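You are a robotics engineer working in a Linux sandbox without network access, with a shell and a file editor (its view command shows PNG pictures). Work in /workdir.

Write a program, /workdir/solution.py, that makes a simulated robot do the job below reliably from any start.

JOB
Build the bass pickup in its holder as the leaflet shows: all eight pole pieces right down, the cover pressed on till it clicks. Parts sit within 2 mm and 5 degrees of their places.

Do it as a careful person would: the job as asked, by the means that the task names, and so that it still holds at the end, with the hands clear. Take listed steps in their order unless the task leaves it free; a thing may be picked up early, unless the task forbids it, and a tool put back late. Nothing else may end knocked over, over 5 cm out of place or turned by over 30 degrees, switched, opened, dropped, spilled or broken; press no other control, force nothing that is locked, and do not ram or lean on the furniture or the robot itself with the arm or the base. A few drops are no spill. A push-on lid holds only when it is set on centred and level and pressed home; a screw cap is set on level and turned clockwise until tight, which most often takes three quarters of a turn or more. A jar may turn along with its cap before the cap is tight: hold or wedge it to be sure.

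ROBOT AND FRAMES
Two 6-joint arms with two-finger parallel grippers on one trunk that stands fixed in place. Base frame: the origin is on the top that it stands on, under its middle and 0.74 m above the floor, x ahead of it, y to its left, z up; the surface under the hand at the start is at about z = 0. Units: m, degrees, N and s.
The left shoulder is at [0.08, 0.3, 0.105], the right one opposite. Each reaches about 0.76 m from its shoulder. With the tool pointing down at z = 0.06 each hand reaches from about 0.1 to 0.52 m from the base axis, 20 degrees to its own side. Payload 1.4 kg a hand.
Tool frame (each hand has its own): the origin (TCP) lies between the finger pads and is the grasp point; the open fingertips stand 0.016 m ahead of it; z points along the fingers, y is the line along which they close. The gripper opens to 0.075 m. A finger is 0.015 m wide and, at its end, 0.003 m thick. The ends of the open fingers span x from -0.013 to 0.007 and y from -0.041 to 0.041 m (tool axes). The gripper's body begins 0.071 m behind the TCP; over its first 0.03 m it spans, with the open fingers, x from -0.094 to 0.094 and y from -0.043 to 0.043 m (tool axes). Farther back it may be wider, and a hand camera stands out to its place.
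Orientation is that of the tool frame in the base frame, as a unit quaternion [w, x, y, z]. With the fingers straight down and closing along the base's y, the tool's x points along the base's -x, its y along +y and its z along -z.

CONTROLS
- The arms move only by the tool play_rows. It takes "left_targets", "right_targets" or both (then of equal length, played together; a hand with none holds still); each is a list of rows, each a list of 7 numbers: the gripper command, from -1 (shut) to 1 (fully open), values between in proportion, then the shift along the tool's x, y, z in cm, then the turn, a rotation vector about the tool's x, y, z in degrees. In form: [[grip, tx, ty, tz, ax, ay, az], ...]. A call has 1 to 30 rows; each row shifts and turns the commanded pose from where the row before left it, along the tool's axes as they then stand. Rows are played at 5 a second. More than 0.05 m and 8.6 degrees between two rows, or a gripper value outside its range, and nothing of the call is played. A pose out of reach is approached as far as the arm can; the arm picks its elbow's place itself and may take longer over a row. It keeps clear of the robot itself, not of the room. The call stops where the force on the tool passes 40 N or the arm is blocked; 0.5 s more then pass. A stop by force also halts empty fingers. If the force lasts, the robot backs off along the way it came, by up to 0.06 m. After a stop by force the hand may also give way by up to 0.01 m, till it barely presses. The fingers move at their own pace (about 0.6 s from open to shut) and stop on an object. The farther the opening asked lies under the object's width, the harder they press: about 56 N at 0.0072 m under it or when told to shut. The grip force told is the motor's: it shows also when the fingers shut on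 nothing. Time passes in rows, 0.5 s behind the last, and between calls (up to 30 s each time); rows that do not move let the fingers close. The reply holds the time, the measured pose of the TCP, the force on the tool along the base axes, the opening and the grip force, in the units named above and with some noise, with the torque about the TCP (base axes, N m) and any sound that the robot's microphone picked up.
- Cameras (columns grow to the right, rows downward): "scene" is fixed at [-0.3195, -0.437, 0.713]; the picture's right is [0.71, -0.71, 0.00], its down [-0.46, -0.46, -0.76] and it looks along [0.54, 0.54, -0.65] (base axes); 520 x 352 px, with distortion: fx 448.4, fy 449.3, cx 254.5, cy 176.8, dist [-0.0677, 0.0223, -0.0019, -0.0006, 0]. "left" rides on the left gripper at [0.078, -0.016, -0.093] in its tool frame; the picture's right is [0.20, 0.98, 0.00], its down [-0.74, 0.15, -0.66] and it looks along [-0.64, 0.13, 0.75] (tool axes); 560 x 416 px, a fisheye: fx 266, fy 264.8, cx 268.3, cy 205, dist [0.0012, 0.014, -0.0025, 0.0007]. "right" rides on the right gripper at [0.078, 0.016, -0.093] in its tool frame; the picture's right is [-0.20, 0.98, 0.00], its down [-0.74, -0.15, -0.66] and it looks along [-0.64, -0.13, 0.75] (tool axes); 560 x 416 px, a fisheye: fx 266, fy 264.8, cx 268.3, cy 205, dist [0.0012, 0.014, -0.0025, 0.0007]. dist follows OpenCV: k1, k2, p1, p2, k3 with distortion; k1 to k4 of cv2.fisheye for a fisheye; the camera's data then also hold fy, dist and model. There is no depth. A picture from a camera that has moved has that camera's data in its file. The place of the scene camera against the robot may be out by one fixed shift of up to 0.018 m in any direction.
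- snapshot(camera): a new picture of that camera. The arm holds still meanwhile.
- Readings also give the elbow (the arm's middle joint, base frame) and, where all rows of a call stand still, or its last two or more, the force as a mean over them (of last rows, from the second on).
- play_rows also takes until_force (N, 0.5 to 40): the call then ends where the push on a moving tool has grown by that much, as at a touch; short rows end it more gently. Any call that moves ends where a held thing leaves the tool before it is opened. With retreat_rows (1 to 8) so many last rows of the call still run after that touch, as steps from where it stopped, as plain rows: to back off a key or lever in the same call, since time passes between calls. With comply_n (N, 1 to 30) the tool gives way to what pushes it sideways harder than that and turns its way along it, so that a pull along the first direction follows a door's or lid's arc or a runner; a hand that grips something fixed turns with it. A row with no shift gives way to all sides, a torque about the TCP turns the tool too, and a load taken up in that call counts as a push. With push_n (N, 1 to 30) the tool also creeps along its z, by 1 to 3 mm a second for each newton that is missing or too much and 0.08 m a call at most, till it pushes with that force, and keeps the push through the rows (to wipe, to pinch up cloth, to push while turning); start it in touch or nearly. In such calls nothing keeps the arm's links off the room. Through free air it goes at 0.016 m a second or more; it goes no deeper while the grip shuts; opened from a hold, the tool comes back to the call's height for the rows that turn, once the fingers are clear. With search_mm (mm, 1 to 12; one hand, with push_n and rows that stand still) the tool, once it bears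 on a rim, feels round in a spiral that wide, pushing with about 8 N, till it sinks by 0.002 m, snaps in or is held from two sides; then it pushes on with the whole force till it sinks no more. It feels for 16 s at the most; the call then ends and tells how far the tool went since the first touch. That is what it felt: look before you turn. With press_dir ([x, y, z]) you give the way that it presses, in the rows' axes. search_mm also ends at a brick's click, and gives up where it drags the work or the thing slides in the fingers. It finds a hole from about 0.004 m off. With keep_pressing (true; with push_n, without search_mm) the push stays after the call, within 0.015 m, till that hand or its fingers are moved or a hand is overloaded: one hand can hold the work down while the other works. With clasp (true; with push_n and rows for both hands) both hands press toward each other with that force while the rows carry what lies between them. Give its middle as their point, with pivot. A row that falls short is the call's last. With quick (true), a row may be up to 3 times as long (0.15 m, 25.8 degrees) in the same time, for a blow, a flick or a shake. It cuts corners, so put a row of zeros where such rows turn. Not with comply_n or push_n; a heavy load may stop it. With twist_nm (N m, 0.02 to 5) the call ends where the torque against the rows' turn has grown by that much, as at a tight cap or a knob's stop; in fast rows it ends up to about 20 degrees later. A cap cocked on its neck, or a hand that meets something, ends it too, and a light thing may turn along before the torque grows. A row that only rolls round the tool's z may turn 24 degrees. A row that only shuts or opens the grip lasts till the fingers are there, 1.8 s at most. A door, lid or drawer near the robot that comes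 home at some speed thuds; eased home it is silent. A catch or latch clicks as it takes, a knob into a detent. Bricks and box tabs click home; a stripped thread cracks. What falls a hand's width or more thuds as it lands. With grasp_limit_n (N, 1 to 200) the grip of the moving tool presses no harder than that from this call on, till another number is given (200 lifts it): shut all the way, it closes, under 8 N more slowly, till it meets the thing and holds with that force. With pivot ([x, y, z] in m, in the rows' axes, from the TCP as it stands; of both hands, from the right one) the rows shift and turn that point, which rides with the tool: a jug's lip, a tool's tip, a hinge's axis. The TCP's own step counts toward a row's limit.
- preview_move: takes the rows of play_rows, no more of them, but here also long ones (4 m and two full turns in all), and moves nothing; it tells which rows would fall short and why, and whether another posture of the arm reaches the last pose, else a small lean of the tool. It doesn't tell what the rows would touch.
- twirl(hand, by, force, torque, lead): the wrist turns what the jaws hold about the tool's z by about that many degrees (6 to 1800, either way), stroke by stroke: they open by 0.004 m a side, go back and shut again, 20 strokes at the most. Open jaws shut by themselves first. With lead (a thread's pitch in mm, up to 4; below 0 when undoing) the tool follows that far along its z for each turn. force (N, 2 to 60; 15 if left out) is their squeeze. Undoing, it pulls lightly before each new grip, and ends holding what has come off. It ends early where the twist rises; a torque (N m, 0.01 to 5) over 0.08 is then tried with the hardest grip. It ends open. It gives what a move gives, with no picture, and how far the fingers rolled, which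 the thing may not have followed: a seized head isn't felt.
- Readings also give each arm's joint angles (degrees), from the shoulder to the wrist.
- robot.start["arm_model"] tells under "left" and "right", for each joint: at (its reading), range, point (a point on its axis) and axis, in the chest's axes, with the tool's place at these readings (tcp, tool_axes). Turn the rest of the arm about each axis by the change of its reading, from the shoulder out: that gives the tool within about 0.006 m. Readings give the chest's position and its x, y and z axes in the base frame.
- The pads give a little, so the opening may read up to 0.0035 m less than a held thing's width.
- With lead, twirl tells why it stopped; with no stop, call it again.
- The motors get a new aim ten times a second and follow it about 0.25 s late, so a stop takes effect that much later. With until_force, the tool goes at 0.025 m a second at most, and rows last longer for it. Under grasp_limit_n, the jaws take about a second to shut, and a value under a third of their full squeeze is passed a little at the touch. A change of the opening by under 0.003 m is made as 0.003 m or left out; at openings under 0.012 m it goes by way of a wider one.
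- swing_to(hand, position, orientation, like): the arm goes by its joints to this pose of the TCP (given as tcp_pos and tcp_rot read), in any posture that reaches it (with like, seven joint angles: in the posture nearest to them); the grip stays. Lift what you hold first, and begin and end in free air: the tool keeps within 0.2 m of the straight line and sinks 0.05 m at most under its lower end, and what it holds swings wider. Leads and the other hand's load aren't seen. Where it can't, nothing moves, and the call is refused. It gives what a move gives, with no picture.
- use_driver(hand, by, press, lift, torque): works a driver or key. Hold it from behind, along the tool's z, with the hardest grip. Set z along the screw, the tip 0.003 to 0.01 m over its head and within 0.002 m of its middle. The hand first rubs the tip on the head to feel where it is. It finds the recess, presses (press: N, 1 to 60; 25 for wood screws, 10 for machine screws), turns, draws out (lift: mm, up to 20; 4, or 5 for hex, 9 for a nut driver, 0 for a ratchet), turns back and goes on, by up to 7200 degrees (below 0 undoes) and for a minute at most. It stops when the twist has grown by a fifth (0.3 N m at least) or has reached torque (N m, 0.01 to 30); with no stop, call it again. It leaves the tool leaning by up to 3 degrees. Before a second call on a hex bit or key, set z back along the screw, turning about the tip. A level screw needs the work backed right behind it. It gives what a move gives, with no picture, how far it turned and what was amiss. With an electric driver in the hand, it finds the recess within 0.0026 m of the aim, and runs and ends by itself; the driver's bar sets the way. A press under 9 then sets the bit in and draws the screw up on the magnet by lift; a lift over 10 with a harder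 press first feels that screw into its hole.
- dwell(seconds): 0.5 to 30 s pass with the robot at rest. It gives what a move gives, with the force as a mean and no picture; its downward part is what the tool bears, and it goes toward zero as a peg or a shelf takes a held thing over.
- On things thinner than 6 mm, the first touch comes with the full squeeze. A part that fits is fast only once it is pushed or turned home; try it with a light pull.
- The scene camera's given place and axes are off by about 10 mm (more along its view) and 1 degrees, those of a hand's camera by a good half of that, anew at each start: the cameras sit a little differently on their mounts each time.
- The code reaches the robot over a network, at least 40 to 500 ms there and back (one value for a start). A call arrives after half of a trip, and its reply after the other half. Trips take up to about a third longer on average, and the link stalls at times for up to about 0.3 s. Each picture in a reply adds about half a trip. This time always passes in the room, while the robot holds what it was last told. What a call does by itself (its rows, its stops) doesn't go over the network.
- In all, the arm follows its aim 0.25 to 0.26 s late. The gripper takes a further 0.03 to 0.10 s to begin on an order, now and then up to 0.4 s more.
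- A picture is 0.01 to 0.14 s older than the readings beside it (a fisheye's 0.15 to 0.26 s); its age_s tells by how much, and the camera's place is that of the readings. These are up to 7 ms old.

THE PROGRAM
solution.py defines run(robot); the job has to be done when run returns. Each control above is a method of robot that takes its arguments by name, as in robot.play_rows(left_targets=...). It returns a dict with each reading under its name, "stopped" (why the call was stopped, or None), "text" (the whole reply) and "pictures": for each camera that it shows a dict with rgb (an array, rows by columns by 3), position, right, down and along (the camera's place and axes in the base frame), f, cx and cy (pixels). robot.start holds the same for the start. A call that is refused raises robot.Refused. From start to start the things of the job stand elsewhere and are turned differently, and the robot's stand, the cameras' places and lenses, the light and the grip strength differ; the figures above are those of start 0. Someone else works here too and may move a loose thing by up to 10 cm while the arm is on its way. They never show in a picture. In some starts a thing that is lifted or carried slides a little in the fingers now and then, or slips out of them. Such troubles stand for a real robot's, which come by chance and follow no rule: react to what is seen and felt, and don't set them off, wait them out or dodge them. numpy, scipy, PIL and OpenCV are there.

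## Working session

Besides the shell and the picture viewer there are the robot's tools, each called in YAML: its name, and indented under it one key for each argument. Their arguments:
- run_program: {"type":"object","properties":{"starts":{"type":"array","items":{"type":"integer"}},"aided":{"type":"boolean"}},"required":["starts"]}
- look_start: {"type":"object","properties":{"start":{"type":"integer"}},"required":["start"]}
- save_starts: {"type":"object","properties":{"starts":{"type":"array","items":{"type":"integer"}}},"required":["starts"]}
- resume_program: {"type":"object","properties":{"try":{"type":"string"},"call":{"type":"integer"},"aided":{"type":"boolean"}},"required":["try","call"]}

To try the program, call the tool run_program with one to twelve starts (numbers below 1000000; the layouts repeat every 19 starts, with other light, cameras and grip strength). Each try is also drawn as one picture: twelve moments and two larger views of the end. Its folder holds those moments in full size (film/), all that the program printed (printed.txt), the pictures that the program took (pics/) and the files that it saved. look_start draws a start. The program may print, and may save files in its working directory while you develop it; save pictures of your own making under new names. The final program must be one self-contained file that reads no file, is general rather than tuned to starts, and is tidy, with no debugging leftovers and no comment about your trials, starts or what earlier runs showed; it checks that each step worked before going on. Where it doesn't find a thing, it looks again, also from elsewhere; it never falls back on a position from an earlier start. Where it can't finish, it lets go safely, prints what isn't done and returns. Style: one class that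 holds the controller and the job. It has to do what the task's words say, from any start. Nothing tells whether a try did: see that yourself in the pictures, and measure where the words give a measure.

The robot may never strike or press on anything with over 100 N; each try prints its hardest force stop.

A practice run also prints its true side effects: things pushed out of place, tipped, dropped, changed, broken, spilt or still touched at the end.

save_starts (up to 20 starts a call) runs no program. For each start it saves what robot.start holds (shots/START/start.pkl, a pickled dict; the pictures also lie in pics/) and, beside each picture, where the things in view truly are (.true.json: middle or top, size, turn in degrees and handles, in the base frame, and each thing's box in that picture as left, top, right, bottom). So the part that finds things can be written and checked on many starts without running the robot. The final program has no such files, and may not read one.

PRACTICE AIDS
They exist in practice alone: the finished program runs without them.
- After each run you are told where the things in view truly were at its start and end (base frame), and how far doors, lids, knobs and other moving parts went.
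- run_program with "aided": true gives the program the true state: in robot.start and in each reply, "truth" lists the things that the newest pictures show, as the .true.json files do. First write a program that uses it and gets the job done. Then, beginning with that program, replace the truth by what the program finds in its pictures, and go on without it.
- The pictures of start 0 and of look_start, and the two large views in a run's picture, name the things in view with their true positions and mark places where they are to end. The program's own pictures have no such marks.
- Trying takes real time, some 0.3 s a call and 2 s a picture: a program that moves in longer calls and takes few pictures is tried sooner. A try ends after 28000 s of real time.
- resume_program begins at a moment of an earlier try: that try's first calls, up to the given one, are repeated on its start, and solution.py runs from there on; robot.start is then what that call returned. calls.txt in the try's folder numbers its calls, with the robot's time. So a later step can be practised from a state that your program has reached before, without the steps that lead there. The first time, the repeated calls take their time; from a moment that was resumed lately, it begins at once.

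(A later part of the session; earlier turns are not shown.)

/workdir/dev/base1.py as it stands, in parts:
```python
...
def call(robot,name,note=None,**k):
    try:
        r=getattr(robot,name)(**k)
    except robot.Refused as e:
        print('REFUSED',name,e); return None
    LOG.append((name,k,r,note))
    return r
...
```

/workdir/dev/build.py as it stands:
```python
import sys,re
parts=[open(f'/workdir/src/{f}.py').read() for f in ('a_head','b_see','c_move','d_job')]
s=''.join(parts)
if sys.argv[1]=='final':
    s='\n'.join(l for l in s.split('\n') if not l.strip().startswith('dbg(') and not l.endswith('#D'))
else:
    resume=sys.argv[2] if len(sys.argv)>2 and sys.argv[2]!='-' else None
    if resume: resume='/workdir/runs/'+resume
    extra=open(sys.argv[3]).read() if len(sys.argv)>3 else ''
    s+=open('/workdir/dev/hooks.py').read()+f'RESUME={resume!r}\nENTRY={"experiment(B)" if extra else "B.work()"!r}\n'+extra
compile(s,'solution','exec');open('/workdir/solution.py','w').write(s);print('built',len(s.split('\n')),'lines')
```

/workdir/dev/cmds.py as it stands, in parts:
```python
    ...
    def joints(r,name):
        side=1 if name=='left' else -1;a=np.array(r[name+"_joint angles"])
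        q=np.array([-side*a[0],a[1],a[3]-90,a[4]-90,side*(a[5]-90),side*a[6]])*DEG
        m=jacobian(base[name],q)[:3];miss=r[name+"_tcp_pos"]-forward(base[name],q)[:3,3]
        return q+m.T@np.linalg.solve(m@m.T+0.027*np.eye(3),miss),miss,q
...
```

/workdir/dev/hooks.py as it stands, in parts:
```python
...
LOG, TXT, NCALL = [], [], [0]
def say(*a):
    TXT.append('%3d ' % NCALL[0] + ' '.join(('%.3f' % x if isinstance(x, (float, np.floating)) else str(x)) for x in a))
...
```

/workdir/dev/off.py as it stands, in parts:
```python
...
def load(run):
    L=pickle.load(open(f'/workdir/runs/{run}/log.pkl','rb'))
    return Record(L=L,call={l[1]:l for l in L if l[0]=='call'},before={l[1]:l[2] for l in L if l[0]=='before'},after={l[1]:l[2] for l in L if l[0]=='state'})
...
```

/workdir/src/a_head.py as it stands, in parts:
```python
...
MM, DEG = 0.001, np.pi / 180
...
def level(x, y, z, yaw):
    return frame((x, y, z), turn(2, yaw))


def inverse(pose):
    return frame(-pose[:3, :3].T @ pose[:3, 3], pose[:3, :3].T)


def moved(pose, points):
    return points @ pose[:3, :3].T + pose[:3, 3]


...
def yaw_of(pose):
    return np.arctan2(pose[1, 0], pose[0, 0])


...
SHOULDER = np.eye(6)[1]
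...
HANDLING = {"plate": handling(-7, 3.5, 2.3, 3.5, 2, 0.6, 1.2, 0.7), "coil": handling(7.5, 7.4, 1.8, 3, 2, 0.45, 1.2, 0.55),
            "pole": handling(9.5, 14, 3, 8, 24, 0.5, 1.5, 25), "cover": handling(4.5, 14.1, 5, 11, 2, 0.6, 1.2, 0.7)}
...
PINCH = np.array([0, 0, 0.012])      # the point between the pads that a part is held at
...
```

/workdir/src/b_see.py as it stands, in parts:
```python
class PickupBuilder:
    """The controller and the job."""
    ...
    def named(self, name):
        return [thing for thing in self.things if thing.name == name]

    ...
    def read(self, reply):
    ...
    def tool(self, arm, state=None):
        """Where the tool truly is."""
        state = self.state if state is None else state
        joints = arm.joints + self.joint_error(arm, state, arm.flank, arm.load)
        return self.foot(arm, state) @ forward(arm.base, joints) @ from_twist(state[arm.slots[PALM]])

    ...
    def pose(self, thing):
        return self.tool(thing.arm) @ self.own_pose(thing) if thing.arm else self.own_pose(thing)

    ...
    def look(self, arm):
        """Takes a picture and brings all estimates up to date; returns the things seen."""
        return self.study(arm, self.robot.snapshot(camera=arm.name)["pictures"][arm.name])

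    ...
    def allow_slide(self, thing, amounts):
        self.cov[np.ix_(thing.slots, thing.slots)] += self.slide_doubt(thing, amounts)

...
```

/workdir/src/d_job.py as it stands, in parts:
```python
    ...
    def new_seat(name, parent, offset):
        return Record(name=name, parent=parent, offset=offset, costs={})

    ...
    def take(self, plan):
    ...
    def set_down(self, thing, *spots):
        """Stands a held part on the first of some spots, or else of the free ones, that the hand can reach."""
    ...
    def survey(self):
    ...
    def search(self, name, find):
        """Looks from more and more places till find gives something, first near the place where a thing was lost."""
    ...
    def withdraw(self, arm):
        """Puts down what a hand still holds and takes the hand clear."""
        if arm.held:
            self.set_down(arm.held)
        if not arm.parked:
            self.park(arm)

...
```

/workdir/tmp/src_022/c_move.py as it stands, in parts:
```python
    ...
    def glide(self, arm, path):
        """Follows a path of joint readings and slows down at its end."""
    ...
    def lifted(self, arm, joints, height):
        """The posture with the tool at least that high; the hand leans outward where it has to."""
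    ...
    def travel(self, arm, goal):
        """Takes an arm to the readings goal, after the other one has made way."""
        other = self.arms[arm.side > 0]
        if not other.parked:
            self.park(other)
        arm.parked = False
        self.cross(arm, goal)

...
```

run_program:
  starts: [4,26,36,37,39,45,56,57,58,62]
  aided: true

```text
start 4: the program ran to its end; ended at 682 s after 294 calls; force stops 0; side effects: none; picture: runs/025_start4/film.png
truly, at the start (base frame, m): pickup baseplate middle [0.222, 0.286, 0.023], turned -77.0 degrees; pickup coil middle [0.237, 0.459, 0.007], turned -146.0 degrees; pickup coil middle [0.427, 0.184, 0.007], turned -26.0 degrees; pole piece middle [0.233, 0.01, 0.011], turned 36.0 degrees; pole piece middle [0.33, 0.013, 0.011], turned 47.0 degrees; pole piece middle [0.271, -0.114, 0.015], turned -104.0 degrees; pole piece middle [0.129, -0.147, 0.011], turned -74.0 degrees; pole piece middle [0.33, -0.055, 0.015], turned -104.0 degrees; pole piece middle [0.322, -0.09, 0.015], turned -104.0 degrees; pole piece middle [0.313, -0.125, 0.015], turned -104.0 degrees; pole piece middle [0.305, -0.16, 0.015], turned -104.0 degrees; pickup cover middle [0.409, -0.041, 0.009], turned -81.0 degrees; leaflet middle [0.602, 0.234, 0.133], turned -91.0 degrees; plate rest middle [0.222, 0.286, 0.009], turned -77.0 degrees; pole block middle [0.296, -0.102, 0.006], turned -104.0 degrees
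truly, at the end (base frame, m): pickup baseplate middle [0.222, 0.286, 0.023], turned -77.0 degrees; pickup coil middle [0.238, 0.466, 0.007], turned -142.0 degrees; pickup coil middle [0.43, 0.193, 0.007], turned -26.0 degrees; pole piece middle [0.231, 0.01, 0.011], turned 40.0 degrees; pole piece middle [0.33, 0.013, 0.011], turned 47.0 degrees; pole piece middle [0.271, -0.114, 0.015], turned -104.0 degrees; pole piece middle [0.118, -0.148, 0.011], turned -66.0 degrees; pole piece middle [0.33, -0.055, 0.015], turned -104.0 degrees; pole piece middle [0.322, -0.09, 0.015], turned -104.0 degrees; pole piece middle [0.313, -0.125, 0.015], turned -104.0 degrees; pole piece middle [0.305, -0.16, 0.015], turned -104.0 degrees; pickup cover middle [0.397, -0.037, 0.009], turned -78.0 degrees; plate rest middle [0.222, 0.286, 0.009], turned -77.0 degrees; pole block middle [0.296, -0.102, 0.006], turned -104.0 degrees; leaflet middle [0.602, 0.234, 0.133], turned -91.0 degrees

start 26: the program ran to its end; ended at 739 s after 301 calls; force stops 0; side effects: none; picture: runs/025_start26/film.png
truly, at the start (base frame, m): pickup baseplate middle [0.265, 0.252, 0.023], turned -103.0 degrees; pickup coil middle [0.196, 0.029, 0.007], turned 106.0 degrees; pickup coil middle [0.396, 0.247, 0.007], turned 62.0 degrees; pole piece middle [0.196, -0.076, 0.011], turned -117.0 degrees; pole piece middle [0.114, -0.03, 0.011], turned -5.0 degrees; pole piece middle [0.115, -0.125, 0.011], turned -146.0 degrees; pole piece middle [0.229, -0.1, 0.011], turned 85.0 degrees; pole piece middle [0.319, -0.126, 0.015], turned -90.0 degrees; pole piece middle [0.357, -0.101, 0.011], turned 5.0 degrees; pole piece middle [0.319, -0.198, 0.015], turned -90.0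 degrees; pole piece middle [0.386, -0.307, 0.011], turned -80.0 degrees; pickup cover middle [0.409, -0.133, 0.009], turned -97.0 degrees; plate rest middle [0.265, 0.252, 0.009], turned -103.0 degrees; pole block middle [0.297, -0.18, 0.006], turned -90.0 degrees; leaflet middle [0.603, 0.069, 0.133], turned -83.0 degrees
truly, at the end (base frame, m): pickup coil middle [0.196, 0.028, 0.007], turned 106.0 degrees; pickup coil middle [0.396, 0.247, 0.007], turned 62.0 degrees; pole piece middle [0.193, -0.077, 0.011], turned -109.0 degrees; pole piece middle [0.114, -0.029, 0.011], turned -5.0 degrees; pole piece middle [0.115, -0.125, 0.011], turned -146.0 degrees; pole piece middle [0.229, -0.1, 0.011], turned 85.0 degrees; pole piece middle [0.319, -0.126, 0.015], turned -90.0 degrees; pole piece middle [0.357, -0.101, 0.011], turned 5.0 degrees; pole piece middle [0.319, -0.198, 0.015], turned -90.0 degrees; pole piece middle [0.386, -0.307, 0.011], turned -80.0 degrees; pickup cover middle [0.41, -0.138, 0.009], turned -96.0 degrees; plate rest middle [0.265, 0.252, 0.009], turned -103.0 degrees; pole block middle [0.297, -0.18, 0.006], turned -90.0 degrees

start 36: the program ran to its end; ended at 710 s after 282 calls; force stops 0; side effects: none; picture: runs/025_start36/film.png
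truly, at the start (base frame, m): pickup baseplate middle [0.319, 0.36, 0.023], turned -124.0 degrees; pickup coil middle [0.411, 0.143, 0.007], turned -28.0 degrees; pickup coil middle [0.447, 0.209, 0.007], turned -6.0 degrees; pole piece middle [0.147, 0.02, 0.011], turned -32.0 degrees; pole piece middle [0.152, -0.077, 0.011], turned 79.0 degrees; pole piece middle [0.122, -0.045, 0.011], turned 74.0 degrees; pole piece middle [0.107, -0.156, 0.011], turned 174.0 degrees; pole piece middle [0.291, -0.035, 0.015], turned -85.0 degrees; pole piece middle [0.377, -0.082, 0.011], turned -171.0 degrees; pole piece middle [0.42, -0.122, 0.011], turned 153.0 degrees; pole piece middle [0.179, -0.127, 0.011], turned -168.0 degrees; pickup cover middle [0.444, 0.0, 0.009], turned -62.0 degrees; plate rest middle [0.319, 0.36, 0.009], turned -124.0 degrees; leaflet middle [0.618, 0.158, 0.133], turned -88.0 degrees; pole block middle [0.273, -0.091, 0.006], turned -85.0 degrees
truly, at the end (base frame, m): pickup baseplate middle [0.319, 0.36, 0.023], turned -124.0 degrees; pickup coil middle [0.451, 0.106, 0.007], turned -54.0 degrees; pickup coil middle [0.448, 0.21, 0.007], turned -6.0 degrees; pole piece middle [0.143, 0.023, 0.011], turned -28.0 degrees; pole piece middle [0.152, -0.077, 0.011], turned 79.0 degrees; pole piece middle [0.122, -0.045, 0.011], turned 74.0 degrees; pole piece middle [0.107, -0.156, 0.011], turned 174.0 degrees; pole piece middle [0.291, -0.035, 0.015], turned -85.0 degrees; pole piece middle [0.377, -0.082, 0.011], turned -171.0 degrees; pole piece middle [0.42, -0.122, 0.011], turned 153.0 degrees; pole piece middle [0.179, -0.127, 0.011], turned -168.0 degrees; pickup cover middle [0.447, 0.003, 0.009], turned -62.0 degrees; plate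 rest middle [0.319, 0.36, 0.009], turned -124.0 degrees; pole block middle [0.273, -0.091, 0.006], turned -85.0 degrees

start 37: the program ran to its end; ended at 746 s after 311 calls; force stops 0; side effects: none; picture: runs/025_start37/film.png
truly, at the start (base frame, m): pickup baseplate middle [0.166, 0.064, 0.023], turned -110.0 degrees; pickup coil middle [0.425, -0.012, 0.007], turned 169.0 degrees; pickup coil middle [0.391, 0.101, 0.007], turned 73.0 degrees; pole piece middle [0.153, -0.171, 0.011], turned 7.0 degrees; pole piece middle [0.177, -0.243, 0.011], turned -168.0 degrees; pole piece middle [0.115, -0.216, 0.011], turned -27.0 degrees; pole piece middle [0.205, -0.393, 0.011], turned -25.0 degrees; pole piece middle [0.319, -0.226, 0.015], turned -90.0 degrees; pole piece middle [0.319, -0.262, 0.015], turned -90.0 degrees; pole piece middle [0.319, -0.298, 0.015], turned -90.0 degrees; pole piece middle [0.417, -0.362, 0.011], turned 16.0 degrees; pickup cover middle [0.428, -0.256, 0.009], turned -12.0 degrees; pole block middle [0.297, -0.28, 0.006], turned -90.0 degrees; leaflet middle [0.599, -0.14, 0.133], turned -89.0 degrees; plate rest middle [0.166, 0.064, 0.009], turned -110.0 degrees
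truly, at the end (base frame, m): pickup baseplate middle [0.166, 0.064, 0.023], turned -110.0 degrees; pickup coil middle [0.425, -0.012, 0.007], turned 169.0 degrees; pickup coil middle [0.389, 0.098, 0.007], turned 72.0 degrees; pole piece middle [0.153, -0.171, 0.011], turned 11.0 degrees; pole piece middle [0.177, -0.243, 0.011], turned -168.0 degrees; pole piece middle [0.115, -0.216, 0.011], turned -27.0 degrees; pole piece middle [0.205, -0.389, 0.011], turned -36.0 degrees; pole piece middle [0.319, -0.226, 0.015], turned -90.0 degrees; pole piece middle [0.319, -0.262, 0.015], turned -90.0 degrees; pole piece middle [0.319, -0.298, 0.015], turned -90.0 degrees; pole piece middle [0.417, -0.362, 0.011], turned 16.0 degrees; pickup cover middle [0.425, -0.259, 0.009], turned -12.0 degrees; pole block middle [0.297, -0.28, 0.006], turned -90.0 degrees; plate rest middle [0.166, 0.064, 0.009], turned -110.0 degrees; leaflet middle [0.599, -0.14, 0.133], turned -89.0 degrees

start 39: the program ran to its end; ended at 688 s after 303 calls; force stops 0; side effects: none; picture: runs/025_start39/film.png
truly, at the start (base frame, m): pickup baseplate middle [0.191, 0.207, 0.023], turned -102.0 degrees; pickup coil middle [0.397, 0.042, 0.007], turned -100.0 degrees; pickup coil middle [0.392, 0.258, 0.007], turned -175.0 degrees; pole piece middle [0.22, 0.082, 0.011], turned -113.0 degrees; pole piece middle [0.067, -0.026, 0.011], turned 3.0 degrees; pole piece middle [0.245, -0.145, 0.015], turned -79.0 degrees; pole piece middle [0.387, -0.259, 0.011], turned 53.0 degrees; pole piece middle [0.274, -0.065, 0.015], turned -79.0 degrees; pole piece middle [0.281, -0.101, 0.015], turned -79.0 degrees; pole piece middle [0.288, -0.136, 0.015], turned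 -79.0 degrees; pole piece middle [0.275, -0.252, 0.011], turned -150.0 degrees; pickup cover middle [0.415, -0.157, 0.009], turned -92.0 degrees; leaflet middle [0.605, 0.152, 0.133], turned -92.0 degrees; pole block middle [0.263, -0.123, 0.006], turned -79.0 degrees; plate rest middle [0.191, 0.207, 0.009], turned -102.0 degrees
truly, at the end (base frame, m): pickup baseplate middle [0.191, 0.207, 0.023], turned -102.0 degrees; pickup coil middle [0.397, 0.042, 0.007], turned -100.0 degrees; pickup coil middle [0.392, 0.259, 0.007], turned -177.0 degrees; pole piece middle [0.218, 0.081, 0.011], turned -112.0 degrees; pole piece middle [0.067, -0.026, 0.011], turned 3.0 degrees; pole piece middle [0.245, -0.145, 0.015], turned -79.0 degrees; pole piece middle [0.387, -0.259, 0.011], turned 53.0 degrees; pole piece middle [0.288, -0.136, 0.015], turned -79.0 degrees; pole piece middle [0.274, -0.253, 0.011], turned -168.0 degrees; pickup cover middle [0.422, -0.161, 0.009], turned -92.0 degrees; plate rest middle [0.191, 0.207, 0.009], turned -102.0 degrees; pole block middle [0.263, -0.123, 0.006], turned -79.0 degrees; leaflet middle [0.605, 0.152, 0.133], turned -92.0 degrees

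start 45: the program ran to its end; ended at 727 s after 303 calls; force stops 0; side effects: none; picture: runs/025_start45/film.png
truly, at the start (base frame, m): pickup baseplate middle [0.265, 0.252, 0.023], turned -103.0 degrees; pickup coil middle [0.196, 0.029, 0.007], turned 106.0 degrees; pickup coil middle [0.396, 0.247, 0.007], turned 62.0 degrees; pole piece middle [0.196, -0.076, 0.011], turned -117.0 degrees; pole piece middle [0.114, -0.03, 0.011], turned -5.0 degrees; pole piece middle [0.115, -0.125, 0.011], turned -146.0 degrees; pole piece middle [0.229, -0.1, 0.011], turned 85.0 degrees; pole piece middle [0.319, -0.126, 0.015], turned -90.0 degrees; pole piece middle [0.357, -0.101, 0.011], turned 5.0 degrees; pole piece middle [0.319, -0.198, 0.015], turned -90.0 degrees; pole piece middle [0.386, -0.307, 0.011], turned -80.0 degrees; pickup cover middle [0.409, -0.133, 0.009], turned -97.0 degrees; plate rest middle [0.265, 0.252, 0.009], turned -103.0 degrees; pole block middle [0.297, -0.18, 0.006], turned -90.0 degrees; leaflet middle [0.603, 0.069, 0.133], turned -83.0 degrees
truly, at the end (base frame, m): pickup baseplate middle [0.265, 0.252, 0.023], turned -103.0 degrees; pickup coil middle [0.198, 0.029, 0.007], turned 106.0 degrees; pickup coil middle [0.396, 0.247, 0.007], turned 62.0 degrees; pole piece middle [0.112, -0.029, 0.011], turned -11.0 degrees; pole piece middle [0.115, -0.125, 0.011], turned -146.0 degrees; pole piece middle [0.229, -0.1, 0.011], turned 85.0 degrees; pole piece middle [0.319, -0.126, 0.015], turned -90.0 degrees; pole piece middle [0.357, -0.101, 0.011], turned 5.0 degrees; pole piece middle [0.319, -0.198, 0.015], turned -90.0 degrees; pole piece middle [0.386, -0.307, 0.011], turned -80.0 degrees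; pickup cover middle [0.41, -0.137, 0.009], turned -97.0 degrees; plate rest middle [0.265, 0.252, 0.009], turned -103.0 degrees; pole block middle [0.297, -0.18, 0.006], turned -90.0 degrees

start 56: the program ran to its end; ended at 749 s after 304 calls; force stops 0; side effects: none; picture: runs/025_start56/film.png
truly, at the start (base frame, m): pickup baseplate middle [0.166, 0.064, 0.023], turned -110.0 degrees; pickup coil middle [0.425, -0.012, 0.007], turned 169.0 degrees; pickup coil middle [0.391, 0.101, 0.007], turned 73.0 degrees; pole piece middle [0.153, -0.171, 0.011], turned 7.0 degrees; pole piece middle [0.177, -0.243, 0.011], turned -168.0 degrees; pole piece middle [0.115, -0.216, 0.011], turned -27.0 degrees; pole piece middle [0.205, -0.393, 0.011], turned -25.0 degrees; pole piece middle [0.319, -0.226, 0.015], turned -90.0 degrees; pole piece middle [0.319, -0.262, 0.015], turned -90.0 degrees; pole piece middle [0.319, -0.298, 0.015], turned -90.0 degrees; pole piece middle [0.417, -0.362, 0.011], turned 16.0 degrees; pickup cover middle [0.428, -0.256, 0.009], turned -12.0 degrees; pole block middle [0.297, -0.28, 0.006], turned -90.0 degrees; leaflet middle [0.599, -0.14, 0.133], turned -89.0 degrees; plate rest middle [0.166, 0.064, 0.009], turned -110.0 degrees
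truly, at the end (base frame, m): pickup baseplate middle [0.166, 0.064, 0.023], turned -110.0 degrees; pickup coil middle [0.425, -0.012, 0.007], turned 169.0 degrees; pickup coil middle [0.383, 0.09, 0.007], turned 67.0 degrees; pole piece middle [0.154, -0.17, 0.011], turned 16.0 degrees; pole piece middle [0.177, -0.243, 0.011], turned -168.0 degrees; pole piece middle [0.115, -0.216, 0.011], turned -27.0 degrees; pole piece middle [0.203, -0.461, 0.005], turned 40.0 degrees; pole piece middle [0.319, -0.226, 0.015], turned -90.0 degrees; pole piece middle [0.319, -0.262, 0.015], turned -90.0 degrees; pole piece middle [0.319, -0.298, 0.015], turned -90.0 degrees; pole piece middle [0.417, -0.362, 0.011], turned 16.0 degrees; pickup cover middle [0.428, -0.266, 0.009], turned -12.0 degrees; pole block middle [0.297, -0.28, 0.006], turned -90.0 degrees; plate rest middle [0.166, 0.064, 0.009], turned -110.0 degrees; leaflet middle [0.599, -0.14, 0.133], turned -89.0 degrees

start 57: the program ran to its end; ended at 696 s after 286 calls; force stops 0; side effects: none; picture: runs/025_start57/film.png
truly, at the start (base frame, m): pickup baseplate middle [0.235, 0.295, 0.023], turned -91.0 degrees; pickup coil middle [0.364, 0.169, 0.007], turned 85.0 degrees; pickup coil middle [0.108, 0.126, 0.007], turned -102.0 degrees; pole piece middle [0.372, 0.062, 0.011], turned 72.0 degrees; pole piece middle [0.25, -0.128, 0.015], turned -88.0 degrees; pole piece middle [0.355, -0.028, 0.011], turned 70.0 degrees; pole piece middle [0.253, -0.2, 0.015], turned -88.0 degrees; pickup cover middle [0.361, -0.147, 0.009], turned -93.0 degrees; plate rest middle [0.235, 0.295, 0.009], turned -91.0 degrees; pole block middle [0.229, -0.147, 0.006], turned -88.0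 degrees; leaflet middle [0.515, -0.021, 0.133], turned -88.0 degrees
truly, at the end (base frame, m): pickup baseplate middle [0.235, 0.295, 0.023], turned -91.0 degrees; pickup coil middle [0.364, 0.169, 0.007], turned 85.0 degrees; pickup coil middle [0.142, 0.18, 0.007], turned -101.0 degrees; pole piece middle [0.207, -0.166, 0.015], turned -88.0 degrees; pole piece middle [0.372, 0.062, 0.011], turned 72.0 degrees; pole piece middle [0.25, -0.128, 0.015], turned -88.0 degrees; pole piece middle [0.355, -0.028, 0.011], turned 70.0 degrees; pole piece middle [0.253, -0.2, 0.015], turned -88.0 degrees; pickup cover middle [0.365, -0.153, 0.009], turned -93.0 degrees; plate rest middle [0.235, 0.295, 0.009], turned -91.0 degrees; pole block middle [0.229, -0.147, 0.006], turned -88.0 degrees

start 58: the program ran to its end; ended at 825 s after 309 calls; force stops 0; side effects: none; picture: runs/025_start58/film.png
truly, at the start (base frame, m): pickup baseplate middle [0.191, 0.207, 0.023], turned -102.0 degrees; pickup coil middle [0.397, 0.042, 0.007], turned -100.0 degrees; pickup coil middle [0.392, 0.258, 0.007], turned -175.0 degrees; pole piece middle [0.22, 0.082, 0.011], turned -113.0 degrees; pole piece middle [0.067, -0.026, 0.011], turned 3.0 degrees; pole piece middle [0.245, -0.145, 0.015], turned -79.0 degrees; pole piece middle [0.387, -0.259, 0.011], turned 53.0 degrees; pole piece middle [0.274, -0.065, 0.015], turned -79.0 degrees; pole piece middle [0.281, -0.101, 0.015], turned -79.0 degrees; pole piece middle [0.288, -0.136, 0.015], turned -79.0 degrees; pole piece middle [0.275, -0.252, 0.011], turned -150.0 degrees; pickup cover middle [0.415, -0.157, 0.009], turned -92.0 degrees; leaflet middle [0.605, 0.152, 0.133], turned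 -92.0 degrees; pole block middle [0.263, -0.123, 0.006], turned -79.0 degrees; plate rest middle [0.191, 0.207, 0.009], turned -102.0 degrees
truly, at the end (base frame, m): pickup baseplate middle [0.191, 0.207, 0.023], turned -102.0 degrees; pickup coil middle [0.397, 0.042, 0.007], turned -100.0 degrees; pickup coil middle [0.391, 0.261, 0.007], turned -175.0 degrees; pole piece middle [0.219, 0.081, 0.011], turned -112.0 degrees; pole piece middle [0.067, -0.026, 0.011], turned 3.0 degrees; pole piece middle [0.245, -0.145, 0.015], turned -79.0 degrees; pole piece middle [0.387, -0.259, 0.011], turned 53.0 degrees; pole piece middle [0.288, -0.136, 0.015], turned -79.0 degrees; pole piece middle [0.274, -0.251, 0.011], turned 148.0 degrees; pickup cover middle [0.418, -0.158, 0.009], turned -92.0 degrees; plate rest middle [0.191, 0.207, 0.009], turned -102.0 degrees; pole block middle [0.263, -0.123, 0.006], turned -79.0 degrees; leaflet middle [0.605, 0.152, 0.133], turned -92.0 degrees

start 62: the program ran to its end; ended at 503 s after 216 calls; force stops 0; side effects: none; picture: runs/025_start62/film.png
truly, at the start (base frame, m): pickup baseplate middle [0.299, 0.353, 0.023], turned -93.0 degrees; pickup coil middle [0.152, 0.275, 0.007], turned -107.0 degrees; pickup coil middle [0.422, 0.183, 0.007], turned -92.0 degrees; pole piece middle [0.32, -0.035, 0.015], turned -99.0 degrees; pole piece middle [0.315, -0.07, 0.015], turned -99.0 degrees; pole piece middle [0.309, -0.106, 0.015], turned -99.0 degrees; pole piece middle [0.303, -0.141, 0.015], turned -99.0 degrees; pickup cover middle [0.441, -0.077, 0.009], turned -85.0 degrees; plate rest middle [0.299, 0.353, 0.009], turned -93.0 degrees; pole block middle [0.29, -0.084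, 0.006], turned -99.0 degrees; leaflet middle [0.602, 0.016, 0.133], turned -92.0 degrees
truly, at the end (base frame, m): pickup baseplate middle [0.299, 0.353, 0.023], turned -93.0 degrees; pickup coil middle [0.152, 0.275, 0.007], turned -107.0 degrees; pickup coil middle [0.482, 0.114, 0.007], turned -97.0 degrees; pole piece middle [0.133, -0.005, 0.011], turned 99.0 degrees; pole piece middle [0.176, -0.052, 0.011], turned 2.0 degrees; pole piece middle [0.115, -0.176, 0.011], turned 150.0 degrees; pole piece middle [0.303, -0.141, 0.015], turned -99.0 degrees; pickup cover middle [0.442, -0.074, 0.009], turned -84.0 degrees; plate rest middle [0.299, 0.353, 0.009], turned -93.0 degrees; pole block middle [0.29, -0.084, 0.006], turned -99.0 degrees
```

```bash
cd /workdir && python3 - <<'E'
import glob,re,numpy as np
for f in sorted(glob.glob('/workdir/runs/025_start*/log.txt')):
    out=[];k=0
    for l in open(f):
        if 'STOP' in l: out.append('{%s}'%l.split('STOP')[1][12:20])
        if 'Traceback' in l: out.append('TRACE')
        if 'CARRY' in l:
            k+=1;name=l.split()[2]
            if 'SETBACK' in l: out.append('#%d@%s %s %s'%(k,l.split()[0],name,l.split('SETBACK')[1].strip()[:90]));continue
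            v=[np.array([float(a) for a in m.split()]) for m in re.findall(r'\[(.*?)\]',l)]
            if abs(v[0][3])>2.5 or any(abs(x[2])>1.5 or abs(x[3])>2.5 for x in v[1:]): out.append('#%d %s t0=%d '%(k,name,v[0][3])+' '.join('(%.0f,%.0f,t%d)'%(x[0],x[2],x[3]) for x in v[1:]))
    print(f.split('start')[1][:-8],k,'|',' | '.join(out))
E
```

```text
26 14 | #2 coil t0=3 (0,-0,t0) (0,1,t1) | #3 pole t0=3 (-1,0,t0) (-1,0,t0) | #5 coil t0=3 (-0,-0,t0) (-0,0,t0) | #7 pole t0=3 (0,-0,t0) (0,-0,t0) | #8 pole t0=4 (-0,-0,t0) (-1,0,t0) | #9 coil t0=3 (1,0,t0) (0,1,t0) | #11 pole t0=3 (-0,-0,t0) (-0,-0,t1) | #12 pole t0=4 (1,1,t0) (1,-0,t0) | #13 coil t0=3 (-0,-1,t0) (0,0,t0)
36 14 | #3 pole t0=3 (-1,0,t0) (-0,0,t0) | #4 pole t0=3 (-1,0,t0) (-1,0,t0) | {row 8 (l} | #5@104 coil a part slipped out of the fingers tool z 0.105 [-11.23  88.13 103.51   0.  ] | #7 pole t0=4 (0,0,t-1) (-1,0,t-1) | #8 pole t0=3 (0,0,t0) (1,0,t0) | #11 pole t0=3 (-1,1,t0) (-1,-0,t0) | #12 pole t0=3 (-0,-1,t0) (-1,-0,t0)
37 14 | #1 cover t0=3 (-1,1,t0) (-0,0,t0) | #3 pole t0=7 (0,-0,t0) (-0,0,t0) | #4 pole t0=6 (0,0,t0) (-1,0,t0) | #7 pole t0=6 (-2,0,t0) (-2,0,t0) | #8 pole t0=7 (0,0,t0) (1,0,t0) | #11 pole t0=6 (0,0,t0) (1,0,t0) | #12 pole t0=5 (-0,0,t0) (-0,-0,t0) | #14 cover t0=3 (1,1,t0) (0,0,t0)
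39 14 | #3 pole t0=4 (0,0,t-1) (0,-0,t-1) | #4 pole t0=3 (-0,0,t0) (0,1,t0) | #7 pole t0=4 (1,-0,t0) (0,0,t0) | #8 pole t0=5 (-0,1,t0) (0,1,t-1) | #9 coil t0=3 (0,-0,t-1) (0,0,t-1) | #11 pole t0=4 (0,-1,t0) (1,-0,t0) | #12 pole t0=4 (-1,0,t0) (-0,0,t0) | #13 coil t0=2 (-1,1,t0) (-0,4,t0)
4 13 | #2 coil t0=4 (1,-0,t0) (0,-1,t0) | #3 pole t0=3 (0,-0,t0) (1,-0,t0) | #4 pole t0=3 (0,-1,t0) (0,-1,t0) | {row 8 (l} | #5@111 coil a part slipped out of the fingers tool z 0.040 [ 3.22  1.67 32.62  0.  ] | #7 pole t0=6 (-0,-1,t0) (-0,-0,t1) | #8 pole t0=7 (0,-0,t-1) (0,-0,t0) | {row 11 (} | #9@194 coil a part slipped out of the fingers tool z 0.040 [ 7.15  5.27 31.79  0.  ] | #11 pole t0=6 (0,0,t0) (-1,1,t0) | #12 pole t0=6 (0,-1,t0) (0,-0,t0)
45 14 | #2 coil t0=3 (-1,1,t0) (-0,0,t0) | #3 pole t0=3 (0,1,t0) (-1,1,t0) | #4 pole t0=3 (0,0,t0) (-1,-1,t0) | #5 coil t0=3 (0,-0,t0) (1,1,t0) | #7 pole t0=3 (-0,-1,t1) (-0,-1,t1) | #8 pole t0=3 (-0,0,t1) (-0,0,t0) | #9 coil t0=3 (0,0,t0) (1,0,t0) | #11 pole t0=4 (0,0,t-1) (0,1,t0) | #12 pole t0=3 (1,-0,t0) (0,-0,t0) | #13 coil t0=3 (0,0,t0) (0,-0,t0)
56 15 | {row 5 (r} | #3@77 pole a part slipped out of the fingers tool z 0.093 [-34.64  -9.43  94.92  90.  ] | #4 pole t0=6 (0,-0,t0) (-0,1,t0) | #7 pole t0=6 (-1,0,t0) (-1,-0,t1) | #8 pole t0=6 (1,0,t0) (0,-0,t0) | #11 pole t0=6 (-0,0,t1) (-1,1,t0) | #12 pole t0=6 (1,1,t0) (0,0,t0) | #13 coil t0=3 (-1,0,t-1) (0,-0,t0) | {row 14 (} | #14@275 coil a part slipped out of the fingers tool z 0.034 [ 1.12 -3.77 26.61  0.  ]
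57 14 | #1 cover t0=3 (0,0,t0) (0,0,t0) | #2 coil t0=5 (-1,-0,t0) (0,3,t1) | #3 pole t0=3 (0,-1,t0) (-0,-0,t0) | #5 coil t0=5 (-0,-0,t0) (0,1,t1) | #6 cover t0=3 (0,0,t0) (1,0,t0) | #7 pole t0=3 (0,0,t0) (-1,0,t0) | #8 pole t0=3 (-0,-0,t0) (0,1,t0) | #9 coil t0=5 (0,-1,t-1) (1,0,t0) | #11 pole t0=3 (-0,0,t0) (1,-1,t0) | #12 pole t0=3 (0,1,t0) (1,1,t0) | #13@263 coil the coil is gone tool z 0.067 [65.55 19.96 59.85  0.  ] | #14 cover t0=3 (0,-0,t0) (-0,1,t0)
58 14 | #2 coil t0=3 (-0,-0,t0) (-0,-1,t0) | #3 pole t0=4 (0,0,t0) (0,0,t0) | #4 pole t0=3 (0,0,t1) (0,0,t1) | #5 coil t0=3 (0,0,t0) (-0,1,t0) | #7 pole t0=4 (-1,-1,t0) (-0,-0,t1) | #8 pole t0=4 (1,-1,t0) (-0,-0,t0) | #11 pole t0=4 (-0,0,t0) (0,-0,t0) | #12 pole t0=4 (0,0,t1) (-0,0,t0) | #13 coil t0=3 (0,1,t0) (-0,1,t0)
62 11 | #2@44 coil the coil is gone tool z 0.073 [-61.3   62.86  71.39   0.  ] | #3 pole t0=4 (0,0,t-1) (0,0,t0) | #4 pole t0=3 (1,0,t0) (1,-0,t0) | #6 pole t0=3 (0,0,t0) (0,-0,t0) | #7 pole t0=3 (0,-0,t0) (1,-0,t0) | #9 pole t0=4 (-0,0,t0) (-0,1,t0) | #10 pole t0=3 (-0,-1,t0) (0,0,t0)
```

```bash
cd /workdir && cat > tmp/sl3.py <<'E'
import sys; ARG=sys.argv[1:]; sys.argv=sys.argv[:1]
exec(open('/workdir/dev/off.py').read())
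import os,re
for d in sorted(glob.glob('/workdir/runs/0%s_start*'%ARG[0])):
    L=open(d+'/log.txt').read().split('\n')
    ev=[int(l.split()[0]) for l in L if 'STOP' in l and 'held thing left' in l]
    if not ev: continue
    R=load(os.path.basename(d))
    for n in ev:
        g=max(int(l.split()[0]) for l in L if 'in hand' in l and int(l.split()[0])<=n)
        k=R.call[n][3];side='left' if 'left_targets' in k else 'right';r=R.call[n][4];rg=R.call[g][4]
        row=int(re.search(r'row (\d+)',r['stopped']).group(1));w=rg[side+'_gripper_width']
        key='pole piece' if w<0.012 else 'coil' if w<0.03 else 'baseplate'
        c=[u for u in R.call[n+1][4]['truth'] if key in u['name']];p=np.array(r[side+'_tcp_pos']);u=min(c,key=lambda u:np.linalg.norm(np.array(u['centre'])[:2]-p[:2]))
        print(os.path.basename(d),key[:5],'call +%d row %d/%d'%(n-g,row,len(k[side+'_targets'])),'t %.1f'%(r['time_s']-rg['time_s']),'dz %.0f dxy %.0f'%((p[2]-rg[side+'_tcp_pos'][2])*1000,np.linalg.norm(p[:2]-rg[side+'_tcp_pos'][:2])*1000),'F',rg[side+'_grasp_force'],'landed off %.0f tilt'%(np.linalg.norm(np.array(u['centre'])[:2]-p[:2])*1000),u['tilt'],'heard' if 'heard' in r['text'] else '')
E
python3 tmp/sl3.py '2?'
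```

```text
020_start4 coil call +1 row 6/6 t 1.8 dz 13 dxy 3 F 34.2 landed off 4 tilt 0 
022_start36 coil call +2 row 6/28 t 4.4 dz 73 dxy 11 F 32.2 landed off 23 tilt 0 
022_start37 coil call +2 row 8/18 t 4.9 dz 68 dxy 111 F 33.1 landed off 72 tilt 0 
022_start37 coil call +2 row 11/17 t 5.2 dz 65 dxy 157 F 33.6 landed off 23 tilt 0 
022_start45 coil call +2 row 9/16 t 4.8 dz 67 dxy 85 F 35.2 landed off 41 tilt 0 
024_start62 basep call +2 row 27/30 t 8.5 dz 67 dxy 120 F 34.2 landed off 9 tilt 12 
025_start36 coil call +2 row 8/14 t 4.9 dz 80 dxy 89 F 32.6 landed off 90 tilt 0 
025_start4 coil call +1 row 8/8 t 2.5 dz 16 dxy 5 F 34.2 landed off 3 tilt 0 
025_start4 coil call +3 row 11/15 t 8.6 dz 16 dxy 5 F 34.8 landed off 6 tilt 0 
025_start56 pole  call +5 row 5/15 t 14.7 dz 69 dxy 18 F 42.2 landed off 49 tilt 90 
025_start56 coil call +7 row 14/14 t 20.2 dz 10 dxy 4 F 33.4 landed off 6 tilt 0 
```

```bash
cd /workdir && cat > tmp/x4.py <<'E'

def experiment(B):
    B.survey();name='coil';force=[40]
    grip0=B.set_grip
    def set_grip(arm,opening,**o):
        if 'grasp_limit_n' in o: o['grasp_limit_n']=force[0]
        grip0(arm,opening,**o)
    PickupBuilder.set_grip=lambda s,arm,opening,**o: PickupBuilder._sg(s,arm,opening,**({'grasp_limit_n':force[0]} if o else {}))
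    def rel(arm):
        r=[l for l in LOG if l[0]=='call'][-1][4];T=B.tool(arm);c=[u for u in r.get('truth') or [] if 'coil' in u['name']]
        if not c: return np.full(4,np.nan)
        u=min(c,key=lambda u:np.linalg.norm(u['centre']-moved(T,PINCH)));return np.r_[moved(inverse(T),np.array(u['centre']))*1000,u['tilt']]
    conds=[(2.0,40),(7.5,200),(7.5,40),(2.0,200)];k0=int(B.robot.start['left_tcp_pos'][0]*1e4)%4
    for k in range(12):
        line,force[0]=conds[(k+k0)%4];HANDLING['coil'].grip_line=line*MM
        try:
            def find():
                plans=[B.plan(t,[B.new_seat(name,None,level(*B.pose(t)[:2,3],0,yaw_of(B.pose(t))))]) for t in B.named(name)]
                return min(filter(None,plans),key=lambda p:p.cost,default=None)
            plan=B.search(name,find);arm=plan.arm;thing=plan.thing
            B.take(plan);B.failed_grips.clear();q=arm.joints.copy()
            r=[l for l in LOG if l[0]=='call'][-1][4];t0=r['time_s'];a=rel(arm);out=[]
            for j in range(7):
                B.glide(arm,[q-SHOULDER*s*DEG for s in (3,6,9,9,6,3,0)]);out.append(rel(arm)-a)
            say('CARRY',line,force[0],r[arm.name+'_grasp_force'],[l for l in LOG if l[0]=='call'][-1][4]['time_s']-t0,*out)
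            B.allow_slide(thing,(0.5,0.5,0.5));B.look(arm)
            B.set_down(thing,plan.seat)
        except InterruptedError as e:
            say('CARRY',line,force[0],'SETBACK',e,*(out if 'slipped' in str(e) and 'out' in dir() else []))
            B.failed_grips.clear()
            if arm.held: B.set_down(arm.held)
            B.travel(arm,B.lifted(arm,arm.joints,0.09));B.look(arm)
        out=[]
    for arm in B.arms: B.withdraw(arm)
PickupBuilder._sg=PickupBuilder.set_grip
E
python3 dev/build.py dev - tmp/x4.py
```

```text
built 1795 lines
```

run_program:
  starts: [4,36,37,39,45,56,57]
  aided: true

```text
start 4: the program ran to its end; ended at 589 s after 261 calls; force stops 0; side effects: none; picture: runs/026_start4/film.png
truly, at the start (base frame, m): pickup baseplate middle [0.222, 0.286, 0.023], turned -77.0 degrees; pickup coil middle [0.237, 0.459, 0.007], turned -146.0 degrees; pickup coil middle [0.427, 0.184, 0.007], turned -26.0 degrees; pole piece middle [0.233, 0.01, 0.011], turned 36.0 degrees; pole piece middle [0.33, 0.013, 0.011], turned 47.0 degrees; pole piece middle [0.271, -0.114, 0.015], turned -104.0 degrees; pole piece middle [0.129, -0.147, 0.011], turned -74.0 degrees; pole piece middle [0.33, -0.055, 0.015], turned -104.0 degrees; pole piece middle [0.322, -0.09, 0.015], turned -104.0 degrees; pole piece middle [0.313, -0.125, 0.015], turned -104.0 degrees; pole piece middle [0.305, -0.16, 0.015], turned -104.0 degrees; pickup cover middle [0.409, -0.041, 0.009], turned -81.0 degrees; leaflet middle [0.602, 0.234, 0.133], turned -91.0 degrees; plate rest middle [0.222, 0.286, 0.009], turned -77.0 degrees; pole block middle [0.296, -0.102, 0.006], turned -104.0 degrees
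truly, at the end (base frame, m): pickup baseplate middle [0.222, 0.286, 0.023], turned -77.0 degrees; pickup coil middle [0.257, 0.47, 0.007], turned 178.0 degrees; pickup coil middle [0.427, 0.184, 0.007], turned -26.0 degrees; pole piece middle [0.233, 0.01, 0.011], turned 36.0 degrees; pole piece middle [0.33, 0.013, 0.011], turned 47.0 degrees; pole piece middle [0.271, -0.114, 0.015], turned -104.0 degrees; pole piece middle [0.129, -0.147, 0.011], turned -74.0 degrees; pole piece middle [0.33, -0.055, 0.015], turned -104.0 degrees; pole piece middle [0.322, -0.09, 0.015], turned -104.0 degrees; pole piece middle [0.313, -0.125, 0.015], turned -104.0 degrees; pole piece middle [0.305, -0.16, 0.015], turned -104.0 degrees; pickup cover middle [0.409, -0.041, 0.009], turned -81.0 degrees; plate rest middle [0.222, 0.286, 0.009], turned -77.0 degrees; pole block middle [0.296, -0.102, 0.006], turned -104.0 degrees; leaflet middle [0.602, 0.234, 0.133], turned -91.0 degrees

start 36: the program ran to its end; ended at 746 s after 304 calls; force stops 0; side effects: none; picture: runs/026_start36/film.png
truly, at the start (base frame, m): pickup baseplate middle [0.319, 0.36, 0.023], turned -124.0 degrees; pickup coil middle [0.411, 0.143, 0.007], turned -28.0 degrees; pickup coil middle [0.447, 0.209, 0.007], turned -6.0 degrees; pole piece middle [0.147, 0.02, 0.011], turned -32.0 degrees; pole piece middle [0.152, -0.077, 0.011], turned 79.0 degrees; pole piece middle [0.122, -0.045, 0.011], turned 74.0 degrees; pole piece middle [0.107, -0.156, 0.011], turned 174.0 degrees; pole piece middle [0.291, -0.035, 0.015], turned -85.0 degrees; pole piece middle [0.377, -0.082, 0.011], turned -171.0 degrees; pole piece middle [0.42, -0.122, 0.011], turned 153.0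 degrees; pole piece middle [0.179, -0.127, 0.011], turned -168.0 degrees; pickup cover middle [0.444, 0.0, 0.009], turned -62.0 degrees; plate rest middle [0.319, 0.36, 0.009], turned -124.0 degrees; leaflet middle [0.618, 0.158, 0.133], turned -88.0 degrees; pole block middle [0.273, -0.091, 0.006], turned -85.0 degrees
truly, at the end (base frame, m): pickup baseplate middle [0.319, 0.36, 0.023], turned -124.0 degrees; pickup coil middle [0.45, 0.165, 0.007], turned -46.0 degrees; pickup coil middle [0.448, 0.21, 0.007], turned -8.0 degrees; pole piece middle [0.147, 0.02, 0.011], turned -32.0 degrees; pole piece middle [0.152, -0.077, 0.011], turned 79.0 degrees; pole piece middle [0.122, -0.045, 0.011], turned 74.0 degrees; pole piece middle [0.107, -0.156, 0.011], turned 174.0 degrees; pole piece middle [0.291, -0.035, 0.015], turned -85.0 degrees; pole piece middle [0.377, -0.082, 0.011], turned -171.0 degrees; pole piece middle [0.42, -0.122, 0.011], turned 153.0 degrees; pole piece middle [0.179, -0.127, 0.011], turned -168.0 degrees; pickup cover middle [0.444, 0.0, 0.009], turned -62.0 degrees; plate rest middle [0.319, 0.36, 0.009], turned -124.0 degrees; pole block middle [0.273, -0.091, 0.006], turned -85.0 degrees

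start 37: the program ran to its end; ended at 651 s after 287 calls; force stops 0; side effects: none; picture: runs/026_start37/film.png
truly, at the start (base frame, m): pickup baseplate middle [0.166, 0.064, 0.023], turned -110.0 degrees; pickup coil middle [0.425, -0.012, 0.007], turned 169.0 degrees; pickup coil middle [0.391, 0.101, 0.007], turned 73.0 degrees; pole piece middle [0.153, -0.171, 0.011], turned 7.0 degrees; pole piece middle [0.177, -0.243, 0.011], turned -168.0 degrees; pole piece middle [0.115, -0.216, 0.011], turned -27.0 degrees; pole piece middle [0.205, -0.393, 0.011], turned -25.0 degrees; pole piece middle [0.319, -0.226, 0.015], turned -90.0 degrees; pole piece middle [0.319, -0.262, 0.015], turned -90.0 degrees; pole piece middle [0.319, -0.298, 0.015], turned -90.0 degrees; pole piece middle [0.417, -0.362, 0.011], turned 16.0 degrees; pickup cover middle [0.428, -0.256, 0.009], turned -12.0 degrees; pole block middle [0.297, -0.28, 0.006], turned -90.0 degrees; leaflet middle [0.599, -0.14, 0.133], turned -89.0 degrees; plate rest middle [0.166, 0.064, 0.009], turned -110.0 degrees
truly, at the end (base frame, m): pickup baseplate middle [0.166, 0.064, 0.023], turned -110.0 degrees; pickup coil middle [0.425, -0.012, 0.007], turned 169.0 degrees; pickup coil middle [0.385, 0.087, 0.007], turned 70.0 degrees; pole piece middle [0.153, -0.171, 0.011], turned 7.0 degrees; pole piece middle [0.177, -0.243, 0.011], turned -168.0 degrees; pole piece middle [0.115, -0.216, 0.011], turned -27.0 degrees; pole piece middle [0.205, -0.393, 0.011], turned -25.0 degrees; pole piece middle [0.319, -0.226, 0.015], turned -90.0 degrees; pole piece middle [0.319, -0.262, 0.015], turned -90.0 degrees; pole piece middle [0.319, -0.298, 0.015], turned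 -90.0 degrees; pole piece middle [0.417, -0.362, 0.011], turned 16.0 degrees; pickup cover middle [0.428, -0.256, 0.009], turned -12.0 degrees; pole block middle [0.297, -0.28, 0.006], turned -90.0 degrees; plate rest middle [0.166, 0.064, 0.009], turned -110.0 degrees; leaflet middle [0.599, -0.14, 0.133], turned -89.0 degrees

start 39: the program ran to its end; ended at 652 s after 297 calls; force stops 0; side effects: none; picture: runs/026_start39/film.png
truly, at the start (base frame, m): pickup baseplate middle [0.191, 0.207, 0.023], turned -102.0 degrees; pickup coil middle [0.397, 0.042, 0.007], turned -100.0 degrees; pickup coil middle [0.392, 0.258, 0.007], turned -175.0 degrees; pole piece middle [0.22, 0.082, 0.011], turned -113.0 degrees; pole piece middle [0.067, -0.026, 0.011], turned 3.0 degrees; pole piece middle [0.245, -0.145, 0.015], turned -79.0 degrees; pole piece middle [0.387, -0.259, 0.011], turned 53.0 degrees; pole piece middle [0.274, -0.065, 0.015], turned -79.0 degrees; pole piece middle [0.281, -0.101, 0.015], turned -79.0 degrees; pole piece middle [0.288, -0.136, 0.015], turned -79.0 degrees; pole piece middle [0.275, -0.252, 0.011], turned -150.0 degrees; pickup cover middle [0.415, -0.157, 0.009], turned -92.0 degrees; leaflet middle [0.605, 0.152, 0.133], turned -92.0 degrees; pole block middle [0.263, -0.123, 0.006], turned -79.0 degrees; plate rest middle [0.191, 0.207, 0.009], turned -102.0 degrees
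truly, at the end (base frame, m): pickup baseplate middle [0.191, 0.207, 0.023], turned -102.0 degrees; pickup coil middle [0.397, 0.042, 0.007], turned -100.0 degrees; pickup coil middle [0.39, 0.256, 0.007], turned -178.0 degrees; pole piece middle [0.22, 0.082, 0.011], turned -113.0 degrees; pole piece middle [0.067, -0.026, 0.011], turned 3.0 degrees; pole piece middle [0.245, -0.145, 0.015], turned -79.0 degrees; pole piece middle [0.387, -0.259, 0.011], turned 53.0 degrees; pole piece middle [0.288, -0.136, 0.015], turned -79.0 degrees; pole piece middle [0.275, -0.252, 0.011], turned -150.0 degrees; pickup cover middle [0.415, -0.157, 0.009], turned -92.0 degrees; plate rest middle [0.191, 0.207, 0.009], turned -102.0 degrees; pole block middle [0.263, -0.123, 0.006], turned -79.0 degrees; leaflet middle [0.605, 0.152, 0.133], turned -92.0 degrees

start 45: the program ran to its end; ended at 648 s after 281 calls; force stops 0; side effects: none; picture: runs/026_start45/film.png
truly, at the start (base frame, m): pickup baseplate middle [0.265, 0.252, 0.023], turned -103.0 degrees; pickup coil middle [0.196, 0.029, 0.007], turned 106.0 degrees; pickup coil middle [0.396, 0.247, 0.007], turned 62.0 degrees; pole piece middle [0.196, -0.076, 0.011], turned -117.0 degrees; pole piece middle [0.114, -0.03, 0.011], turned -5.0 degrees; pole piece middle [0.115, -0.125, 0.011], turned -146.0 degrees; pole piece middle [0.229, -0.1, 0.011], turned 85.0 degrees; pole piece middle [0.319, -0.126, 0.015], turned -90.0 degrees; pole piece middle [0.357, -0.101, 0.011], turned 5.0 degrees; pole piece middle [0.319, -0.198, 0.015], turned -90.0 degrees; pole piece middle [0.386, -0.307, 0.011], turned -80.0 degrees; pickup cover middle [0.409, -0.133, 0.009], turned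 -97.0 degrees; plate rest middle [0.265, 0.252, 0.009], turned -103.0 degrees; pole block middle [0.297, -0.18, 0.006], turned -90.0 degrees; leaflet middle [0.603, 0.069, 0.133], turned -83.0 degrees
truly, at the end (base frame, m): pickup baseplate middle [0.265, 0.252, 0.023], turned -103.0 degrees; pickup coil middle [0.195, 0.03, 0.007], turned 104.0 degrees; pickup coil middle [0.396, 0.247, 0.007], turned 62.0 degrees; pole piece middle [0.114, -0.03, 0.011], turned -5.0 degrees; pole piece middle [0.115, -0.125, 0.011], turned -146.0 degrees; pole piece middle [0.229, -0.1, 0.011], turned 85.0 degrees; pole piece middle [0.319, -0.126, 0.015], turned -90.0 degrees; pole piece middle [0.357, -0.101, 0.011], turned 5.0 degrees; pole piece middle [0.319, -0.198, 0.015], turned -90.0 degrees; pole piece middle [0.386, -0.307, 0.011], turned -80.0 degrees; pickup cover middle [0.409, -0.133, 0.009], turned -97.0 degrees; plate rest middle [0.265, 0.252, 0.009], turned -103.0 degrees; pole block middle [0.297, -0.18, 0.006], turned -90.0 degrees

start 56: the program ran to its end; ended at 671 s after 291 calls; force stops 0; side effects: none; picture: runs/026_start56/film.png
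truly, at the start (base frame, m): pickup baseplate middle [0.166, 0.064, 0.023], turned -110.0 degrees; pickup coil middle [0.425, -0.012, 0.007], turned 169.0 degrees; pickup coil middle [0.391, 0.101, 0.007], turned 73.0 degrees; pole piece middle [0.153, -0.171, 0.011], turned 7.0 degrees; pole piece middle [0.177, -0.243, 0.011], turned -168.0 degrees; pole piece middle [0.115, -0.216, 0.011], turned -27.0 degrees; pole piece middle [0.205, -0.393, 0.011], turned -25.0 degrees; pole piece middle [0.319, -0.226, 0.015], turned -90.0 degrees; pole piece middle [0.319, -0.262, 0.015], turned -90.0 degrees; pole piece middle [0.319, -0.298, 0.015], turned -90.0 degrees; pole piece middle [0.417, -0.362, 0.011], turned 16.0 degrees; pickup cover middle [0.428, -0.256, 0.009], turned -12.0 degrees; pole block middle [0.297, -0.28, 0.006], turned -90.0 degrees; leaflet middle [0.599, -0.14, 0.133], turned -89.0 degrees; plate rest middle [0.166, 0.064, 0.009], turned -110.0 degrees
truly, at the end (base frame, m): pickup baseplate middle [0.166, 0.064, 0.023], turned -110.0 degrees; pickup coil middle [0.425, -0.012, 0.007], turned 169.0 degrees; pickup coil middle [0.385, 0.093, 0.007], turned 72.0 degrees; pole piece middle [0.153, -0.171, 0.011], turned 7.0 degrees; pole piece middle [0.177, -0.243, 0.011], turned -168.0 degrees; pole piece middle [0.115, -0.216, 0.011], turned -27.0 degrees; pole piece middle [0.205, -0.393, 0.011], turned -25.0 degrees; pole piece middle [0.319, -0.226, 0.015], turned -90.0 degrees; pole piece middle [0.319, -0.262, 0.015], turned -90.0 degrees; pole piece middle [0.319, -0.298, 0.015], turned -90.0 degrees; pole piece middle [0.417, -0.362, 0.011], turned 16.0 degrees; pickup cover middle [0.428, -0.256, 0.009], turned -12.0 degrees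; pole block middle [0.297, -0.28, 0.006], turned -90.0 degrees; plate rest middle [0.166, 0.064, 0.009], turned -110.0 degrees; leaflet middle [0.599, -0.14, 0.133], turned -89.0 degrees

start 57: the program ran to its end; ended at 592 s after 255 calls; force stops 0; side effects: none; picture: runs/026_start57/film.png
truly, at the start (base frame, m): pickup baseplate middle [0.235, 0.295, 0.023], turned -91.0 degrees; pickup coil middle [0.364, 0.169, 0.007], turned 85.0 degrees; pickup coil middle [0.108, 0.126, 0.007], turned -102.0 degrees; pole piece middle [0.372, 0.062, 0.011], turned 72.0 degrees; pole piece middle [0.25, -0.128, 0.015], turned -88.0 degrees; pole piece middle [0.355, -0.028, 0.011], turned 70.0 degrees; pole piece middle [0.253, -0.2, 0.015], turned -88.0 degrees; pickup cover middle [0.361, -0.147, 0.009], turned -93.0 degrees; plate rest middle [0.235, 0.295, 0.009], turned -91.0 degrees; pole block middle [0.229, -0.147, 0.006], turned -88.0 degrees; leaflet middle [0.515, -0.021, 0.133], turned -88.0 degrees
truly, at the end (base frame, m):
```

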